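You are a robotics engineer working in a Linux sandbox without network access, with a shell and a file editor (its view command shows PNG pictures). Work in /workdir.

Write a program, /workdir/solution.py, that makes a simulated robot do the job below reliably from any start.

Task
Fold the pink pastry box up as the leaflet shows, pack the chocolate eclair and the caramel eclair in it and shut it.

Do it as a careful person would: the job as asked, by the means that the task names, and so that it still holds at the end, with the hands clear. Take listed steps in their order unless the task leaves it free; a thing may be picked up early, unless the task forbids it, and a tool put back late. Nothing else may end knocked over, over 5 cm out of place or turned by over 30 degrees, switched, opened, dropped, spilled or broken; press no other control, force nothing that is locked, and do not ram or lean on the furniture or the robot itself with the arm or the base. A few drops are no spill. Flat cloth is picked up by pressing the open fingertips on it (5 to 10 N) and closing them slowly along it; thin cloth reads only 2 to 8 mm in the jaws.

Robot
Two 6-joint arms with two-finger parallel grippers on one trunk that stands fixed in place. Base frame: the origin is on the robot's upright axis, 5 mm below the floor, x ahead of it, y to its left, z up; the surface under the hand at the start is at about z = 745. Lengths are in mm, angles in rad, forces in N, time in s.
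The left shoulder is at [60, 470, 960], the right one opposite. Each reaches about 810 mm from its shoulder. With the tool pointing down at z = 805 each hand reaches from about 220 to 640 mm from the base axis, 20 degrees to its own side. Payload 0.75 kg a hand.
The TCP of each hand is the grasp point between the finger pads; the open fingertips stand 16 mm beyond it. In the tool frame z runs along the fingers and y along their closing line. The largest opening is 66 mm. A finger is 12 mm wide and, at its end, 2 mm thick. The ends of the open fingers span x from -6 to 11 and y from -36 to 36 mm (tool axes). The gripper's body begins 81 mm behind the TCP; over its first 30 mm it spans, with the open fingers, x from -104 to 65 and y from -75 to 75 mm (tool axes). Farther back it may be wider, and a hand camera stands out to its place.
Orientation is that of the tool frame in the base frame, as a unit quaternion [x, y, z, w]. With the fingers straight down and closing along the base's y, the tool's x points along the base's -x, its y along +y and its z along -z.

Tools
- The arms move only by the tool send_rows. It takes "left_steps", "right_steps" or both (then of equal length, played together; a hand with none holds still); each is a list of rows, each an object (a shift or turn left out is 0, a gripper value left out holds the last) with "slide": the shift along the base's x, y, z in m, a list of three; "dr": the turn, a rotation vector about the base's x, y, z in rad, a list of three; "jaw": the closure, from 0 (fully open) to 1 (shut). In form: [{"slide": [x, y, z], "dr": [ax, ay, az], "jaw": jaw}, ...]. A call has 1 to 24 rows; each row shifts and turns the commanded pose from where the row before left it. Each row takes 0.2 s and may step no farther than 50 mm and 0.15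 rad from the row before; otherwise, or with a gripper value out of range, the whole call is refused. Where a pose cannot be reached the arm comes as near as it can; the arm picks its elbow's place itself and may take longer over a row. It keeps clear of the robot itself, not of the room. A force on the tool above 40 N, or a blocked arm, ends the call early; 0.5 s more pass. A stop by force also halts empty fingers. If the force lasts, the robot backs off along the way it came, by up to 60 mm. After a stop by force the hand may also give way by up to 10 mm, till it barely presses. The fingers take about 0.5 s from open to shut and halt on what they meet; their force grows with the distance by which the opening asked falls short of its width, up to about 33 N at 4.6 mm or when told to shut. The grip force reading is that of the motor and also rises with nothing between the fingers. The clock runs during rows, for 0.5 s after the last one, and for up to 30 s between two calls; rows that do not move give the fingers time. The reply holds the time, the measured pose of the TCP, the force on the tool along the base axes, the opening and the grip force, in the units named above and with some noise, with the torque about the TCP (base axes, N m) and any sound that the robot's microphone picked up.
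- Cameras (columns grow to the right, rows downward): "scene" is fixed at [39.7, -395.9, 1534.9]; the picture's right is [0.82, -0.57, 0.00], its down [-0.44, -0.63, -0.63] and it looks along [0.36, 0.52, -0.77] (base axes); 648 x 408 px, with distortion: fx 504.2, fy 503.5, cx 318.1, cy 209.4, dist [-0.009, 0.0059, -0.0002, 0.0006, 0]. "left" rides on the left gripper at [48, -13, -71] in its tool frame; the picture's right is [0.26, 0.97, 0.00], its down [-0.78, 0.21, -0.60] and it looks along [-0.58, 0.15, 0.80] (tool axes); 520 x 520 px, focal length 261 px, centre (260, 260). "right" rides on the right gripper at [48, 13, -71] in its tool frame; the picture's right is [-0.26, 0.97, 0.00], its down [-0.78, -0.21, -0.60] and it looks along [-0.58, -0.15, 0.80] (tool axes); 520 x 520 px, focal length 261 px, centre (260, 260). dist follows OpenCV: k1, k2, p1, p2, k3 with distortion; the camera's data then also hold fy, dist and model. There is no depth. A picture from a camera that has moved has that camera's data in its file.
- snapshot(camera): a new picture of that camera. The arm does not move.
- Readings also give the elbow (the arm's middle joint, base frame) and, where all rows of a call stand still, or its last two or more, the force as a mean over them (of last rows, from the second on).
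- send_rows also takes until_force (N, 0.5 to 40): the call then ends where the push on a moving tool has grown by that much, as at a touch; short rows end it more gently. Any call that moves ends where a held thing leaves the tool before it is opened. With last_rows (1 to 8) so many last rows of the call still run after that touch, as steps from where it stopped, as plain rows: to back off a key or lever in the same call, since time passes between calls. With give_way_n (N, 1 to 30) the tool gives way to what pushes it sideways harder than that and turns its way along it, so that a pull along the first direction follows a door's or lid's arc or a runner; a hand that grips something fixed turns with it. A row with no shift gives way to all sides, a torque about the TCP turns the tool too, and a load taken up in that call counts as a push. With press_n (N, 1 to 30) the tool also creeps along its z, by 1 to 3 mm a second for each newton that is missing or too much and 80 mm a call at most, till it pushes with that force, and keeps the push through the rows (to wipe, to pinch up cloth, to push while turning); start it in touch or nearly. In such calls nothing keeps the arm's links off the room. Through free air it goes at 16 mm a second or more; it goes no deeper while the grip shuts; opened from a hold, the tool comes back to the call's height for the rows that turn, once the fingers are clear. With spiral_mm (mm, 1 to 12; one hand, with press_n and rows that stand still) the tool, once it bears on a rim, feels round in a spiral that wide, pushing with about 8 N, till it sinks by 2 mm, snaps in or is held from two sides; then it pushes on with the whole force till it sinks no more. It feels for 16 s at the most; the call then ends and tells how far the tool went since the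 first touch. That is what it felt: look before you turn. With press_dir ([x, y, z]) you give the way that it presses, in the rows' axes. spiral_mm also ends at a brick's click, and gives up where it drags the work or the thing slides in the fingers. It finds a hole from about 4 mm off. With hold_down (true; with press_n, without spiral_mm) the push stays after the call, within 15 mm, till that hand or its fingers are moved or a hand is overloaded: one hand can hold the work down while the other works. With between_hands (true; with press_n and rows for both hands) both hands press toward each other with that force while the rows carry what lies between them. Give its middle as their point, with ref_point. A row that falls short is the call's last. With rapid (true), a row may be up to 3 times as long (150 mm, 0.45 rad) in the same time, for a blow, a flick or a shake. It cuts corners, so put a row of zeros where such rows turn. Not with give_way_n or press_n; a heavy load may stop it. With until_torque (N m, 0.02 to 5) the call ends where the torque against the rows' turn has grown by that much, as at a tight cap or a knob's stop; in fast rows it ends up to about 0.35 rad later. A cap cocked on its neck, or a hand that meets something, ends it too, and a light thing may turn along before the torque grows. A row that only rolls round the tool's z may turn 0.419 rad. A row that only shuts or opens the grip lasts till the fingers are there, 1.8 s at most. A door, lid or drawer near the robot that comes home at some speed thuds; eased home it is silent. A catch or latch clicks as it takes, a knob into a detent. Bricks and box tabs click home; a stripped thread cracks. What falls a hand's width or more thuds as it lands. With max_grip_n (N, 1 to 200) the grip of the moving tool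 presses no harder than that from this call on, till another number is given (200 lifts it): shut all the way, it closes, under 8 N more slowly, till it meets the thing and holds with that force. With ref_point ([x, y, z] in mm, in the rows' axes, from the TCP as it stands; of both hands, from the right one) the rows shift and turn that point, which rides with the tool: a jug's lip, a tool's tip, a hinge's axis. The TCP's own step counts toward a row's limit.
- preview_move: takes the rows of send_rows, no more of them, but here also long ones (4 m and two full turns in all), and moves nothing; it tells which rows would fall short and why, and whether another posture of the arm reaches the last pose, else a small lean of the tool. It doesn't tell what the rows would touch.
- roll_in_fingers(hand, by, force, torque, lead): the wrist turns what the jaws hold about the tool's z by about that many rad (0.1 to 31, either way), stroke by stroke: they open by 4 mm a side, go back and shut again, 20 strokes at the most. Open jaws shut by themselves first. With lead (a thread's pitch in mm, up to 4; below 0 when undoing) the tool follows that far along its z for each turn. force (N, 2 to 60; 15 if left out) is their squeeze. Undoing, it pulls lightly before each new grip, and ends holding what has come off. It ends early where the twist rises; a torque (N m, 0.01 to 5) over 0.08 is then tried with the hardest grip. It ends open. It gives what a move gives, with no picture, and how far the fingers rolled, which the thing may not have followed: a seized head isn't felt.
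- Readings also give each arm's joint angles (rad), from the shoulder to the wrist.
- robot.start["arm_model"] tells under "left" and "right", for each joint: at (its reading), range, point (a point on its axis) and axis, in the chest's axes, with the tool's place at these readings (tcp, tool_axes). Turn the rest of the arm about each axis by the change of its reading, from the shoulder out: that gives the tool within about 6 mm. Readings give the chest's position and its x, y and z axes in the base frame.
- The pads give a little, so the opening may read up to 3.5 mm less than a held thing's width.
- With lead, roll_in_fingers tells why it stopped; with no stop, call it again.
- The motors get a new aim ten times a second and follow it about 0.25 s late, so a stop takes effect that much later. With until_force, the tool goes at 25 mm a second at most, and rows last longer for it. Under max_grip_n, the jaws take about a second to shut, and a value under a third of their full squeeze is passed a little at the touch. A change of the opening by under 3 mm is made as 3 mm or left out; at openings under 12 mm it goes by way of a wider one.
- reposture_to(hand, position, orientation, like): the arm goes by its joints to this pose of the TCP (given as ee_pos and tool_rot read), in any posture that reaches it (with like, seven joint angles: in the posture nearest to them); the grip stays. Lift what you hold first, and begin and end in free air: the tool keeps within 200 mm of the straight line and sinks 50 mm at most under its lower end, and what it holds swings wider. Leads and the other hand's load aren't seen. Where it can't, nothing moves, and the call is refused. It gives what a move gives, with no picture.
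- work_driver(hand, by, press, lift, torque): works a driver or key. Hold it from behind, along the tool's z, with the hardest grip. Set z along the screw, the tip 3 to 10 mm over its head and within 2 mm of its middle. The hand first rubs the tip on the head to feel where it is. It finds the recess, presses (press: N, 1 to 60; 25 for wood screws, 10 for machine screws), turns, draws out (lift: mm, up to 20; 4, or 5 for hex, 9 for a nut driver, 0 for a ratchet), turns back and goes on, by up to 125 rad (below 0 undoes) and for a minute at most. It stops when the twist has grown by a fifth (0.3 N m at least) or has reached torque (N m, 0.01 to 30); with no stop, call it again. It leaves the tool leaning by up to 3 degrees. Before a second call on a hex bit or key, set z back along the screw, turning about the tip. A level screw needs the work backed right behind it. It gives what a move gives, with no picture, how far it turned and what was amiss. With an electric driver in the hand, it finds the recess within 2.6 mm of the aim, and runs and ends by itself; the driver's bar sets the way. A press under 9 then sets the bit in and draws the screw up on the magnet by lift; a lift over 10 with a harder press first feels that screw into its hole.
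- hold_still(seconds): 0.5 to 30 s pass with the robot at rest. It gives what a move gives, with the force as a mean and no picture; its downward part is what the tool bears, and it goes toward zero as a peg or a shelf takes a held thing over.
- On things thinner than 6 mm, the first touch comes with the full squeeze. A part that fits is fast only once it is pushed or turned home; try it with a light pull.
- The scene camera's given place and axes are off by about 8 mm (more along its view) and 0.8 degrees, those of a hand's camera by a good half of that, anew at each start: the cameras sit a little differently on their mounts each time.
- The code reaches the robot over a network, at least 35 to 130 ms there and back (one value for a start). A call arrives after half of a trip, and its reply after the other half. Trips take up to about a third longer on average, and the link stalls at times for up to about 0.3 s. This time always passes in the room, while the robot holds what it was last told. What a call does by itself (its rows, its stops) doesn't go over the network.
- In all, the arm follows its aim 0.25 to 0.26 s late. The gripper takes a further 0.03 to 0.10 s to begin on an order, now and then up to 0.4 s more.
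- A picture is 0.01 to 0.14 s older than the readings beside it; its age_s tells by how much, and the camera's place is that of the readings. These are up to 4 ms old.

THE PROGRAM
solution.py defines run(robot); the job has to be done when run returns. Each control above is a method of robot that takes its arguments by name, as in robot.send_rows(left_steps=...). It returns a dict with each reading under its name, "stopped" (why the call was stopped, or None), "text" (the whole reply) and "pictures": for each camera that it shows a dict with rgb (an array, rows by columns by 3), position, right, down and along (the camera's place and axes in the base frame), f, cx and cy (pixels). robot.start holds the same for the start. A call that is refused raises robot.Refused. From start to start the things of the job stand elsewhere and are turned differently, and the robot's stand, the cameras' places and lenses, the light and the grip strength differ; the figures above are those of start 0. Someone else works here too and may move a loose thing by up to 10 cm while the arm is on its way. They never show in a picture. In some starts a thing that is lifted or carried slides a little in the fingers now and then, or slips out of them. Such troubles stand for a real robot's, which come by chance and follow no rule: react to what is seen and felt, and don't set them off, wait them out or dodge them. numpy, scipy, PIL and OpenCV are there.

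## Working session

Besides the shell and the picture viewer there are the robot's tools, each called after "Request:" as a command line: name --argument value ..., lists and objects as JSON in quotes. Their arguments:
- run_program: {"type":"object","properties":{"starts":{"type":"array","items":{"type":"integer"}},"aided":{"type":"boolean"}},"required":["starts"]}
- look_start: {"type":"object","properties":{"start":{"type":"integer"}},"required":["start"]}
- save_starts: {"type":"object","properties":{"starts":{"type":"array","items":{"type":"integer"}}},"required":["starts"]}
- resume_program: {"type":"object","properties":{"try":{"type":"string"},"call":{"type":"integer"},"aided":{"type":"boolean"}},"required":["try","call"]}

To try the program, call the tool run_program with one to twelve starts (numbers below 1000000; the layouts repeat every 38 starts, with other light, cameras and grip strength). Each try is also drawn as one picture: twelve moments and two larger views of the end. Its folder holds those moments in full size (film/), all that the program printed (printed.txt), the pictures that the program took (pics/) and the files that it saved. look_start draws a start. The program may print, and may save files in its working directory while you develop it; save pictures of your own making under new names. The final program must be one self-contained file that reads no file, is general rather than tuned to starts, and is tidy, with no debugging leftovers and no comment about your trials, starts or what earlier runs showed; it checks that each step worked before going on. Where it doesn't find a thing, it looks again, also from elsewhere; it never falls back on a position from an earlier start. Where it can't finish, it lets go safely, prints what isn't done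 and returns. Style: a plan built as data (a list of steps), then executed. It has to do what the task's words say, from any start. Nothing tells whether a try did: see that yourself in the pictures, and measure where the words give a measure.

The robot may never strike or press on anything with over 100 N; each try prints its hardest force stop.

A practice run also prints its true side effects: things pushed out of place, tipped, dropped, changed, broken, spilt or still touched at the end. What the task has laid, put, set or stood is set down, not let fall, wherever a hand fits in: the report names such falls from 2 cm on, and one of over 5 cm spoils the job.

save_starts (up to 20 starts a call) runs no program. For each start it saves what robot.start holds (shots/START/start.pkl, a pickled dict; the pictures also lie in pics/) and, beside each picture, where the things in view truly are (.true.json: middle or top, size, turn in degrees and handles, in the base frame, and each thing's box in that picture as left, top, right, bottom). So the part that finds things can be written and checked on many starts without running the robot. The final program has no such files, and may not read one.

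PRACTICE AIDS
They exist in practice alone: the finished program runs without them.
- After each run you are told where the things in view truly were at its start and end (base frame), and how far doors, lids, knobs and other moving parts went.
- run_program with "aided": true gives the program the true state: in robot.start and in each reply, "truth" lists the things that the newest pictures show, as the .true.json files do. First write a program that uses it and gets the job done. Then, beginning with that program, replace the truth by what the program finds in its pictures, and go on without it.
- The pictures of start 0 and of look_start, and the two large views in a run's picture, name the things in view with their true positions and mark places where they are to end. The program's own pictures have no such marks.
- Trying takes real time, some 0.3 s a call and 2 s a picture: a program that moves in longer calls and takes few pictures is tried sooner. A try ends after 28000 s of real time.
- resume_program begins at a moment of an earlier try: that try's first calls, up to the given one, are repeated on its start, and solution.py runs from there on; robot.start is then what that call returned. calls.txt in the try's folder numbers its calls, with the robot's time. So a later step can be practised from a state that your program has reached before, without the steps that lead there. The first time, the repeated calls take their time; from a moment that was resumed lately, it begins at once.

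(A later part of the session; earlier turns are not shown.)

View /workdir/v/a.png

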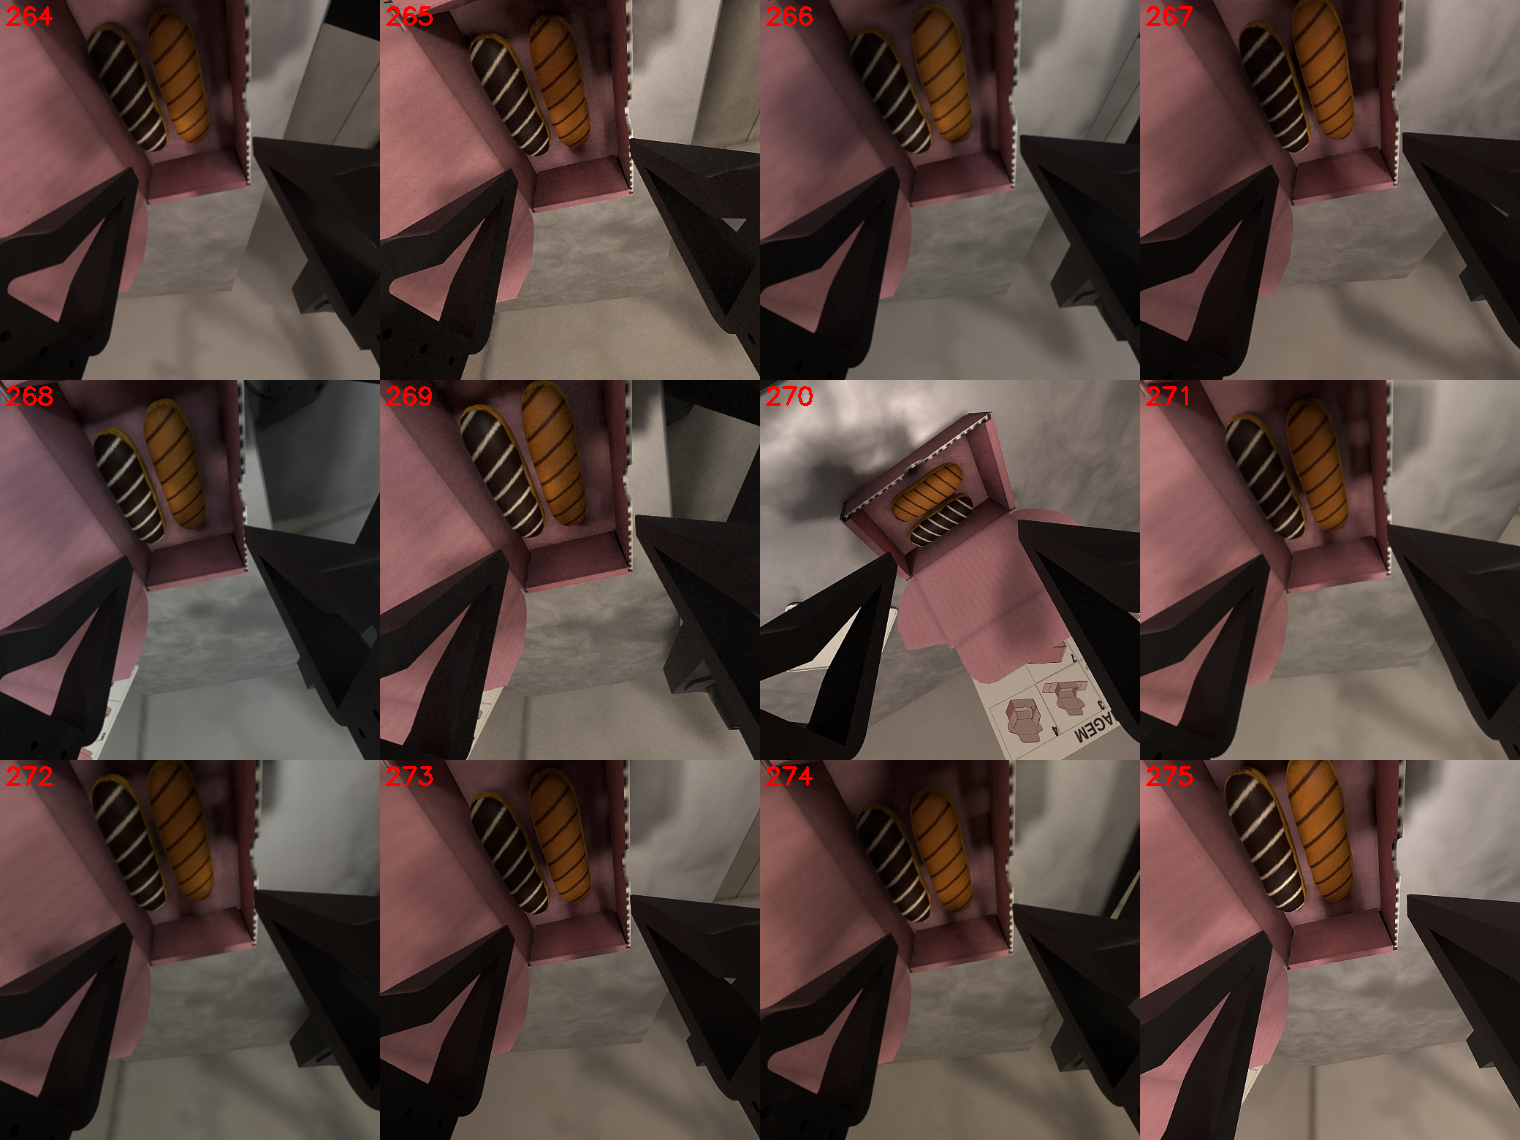

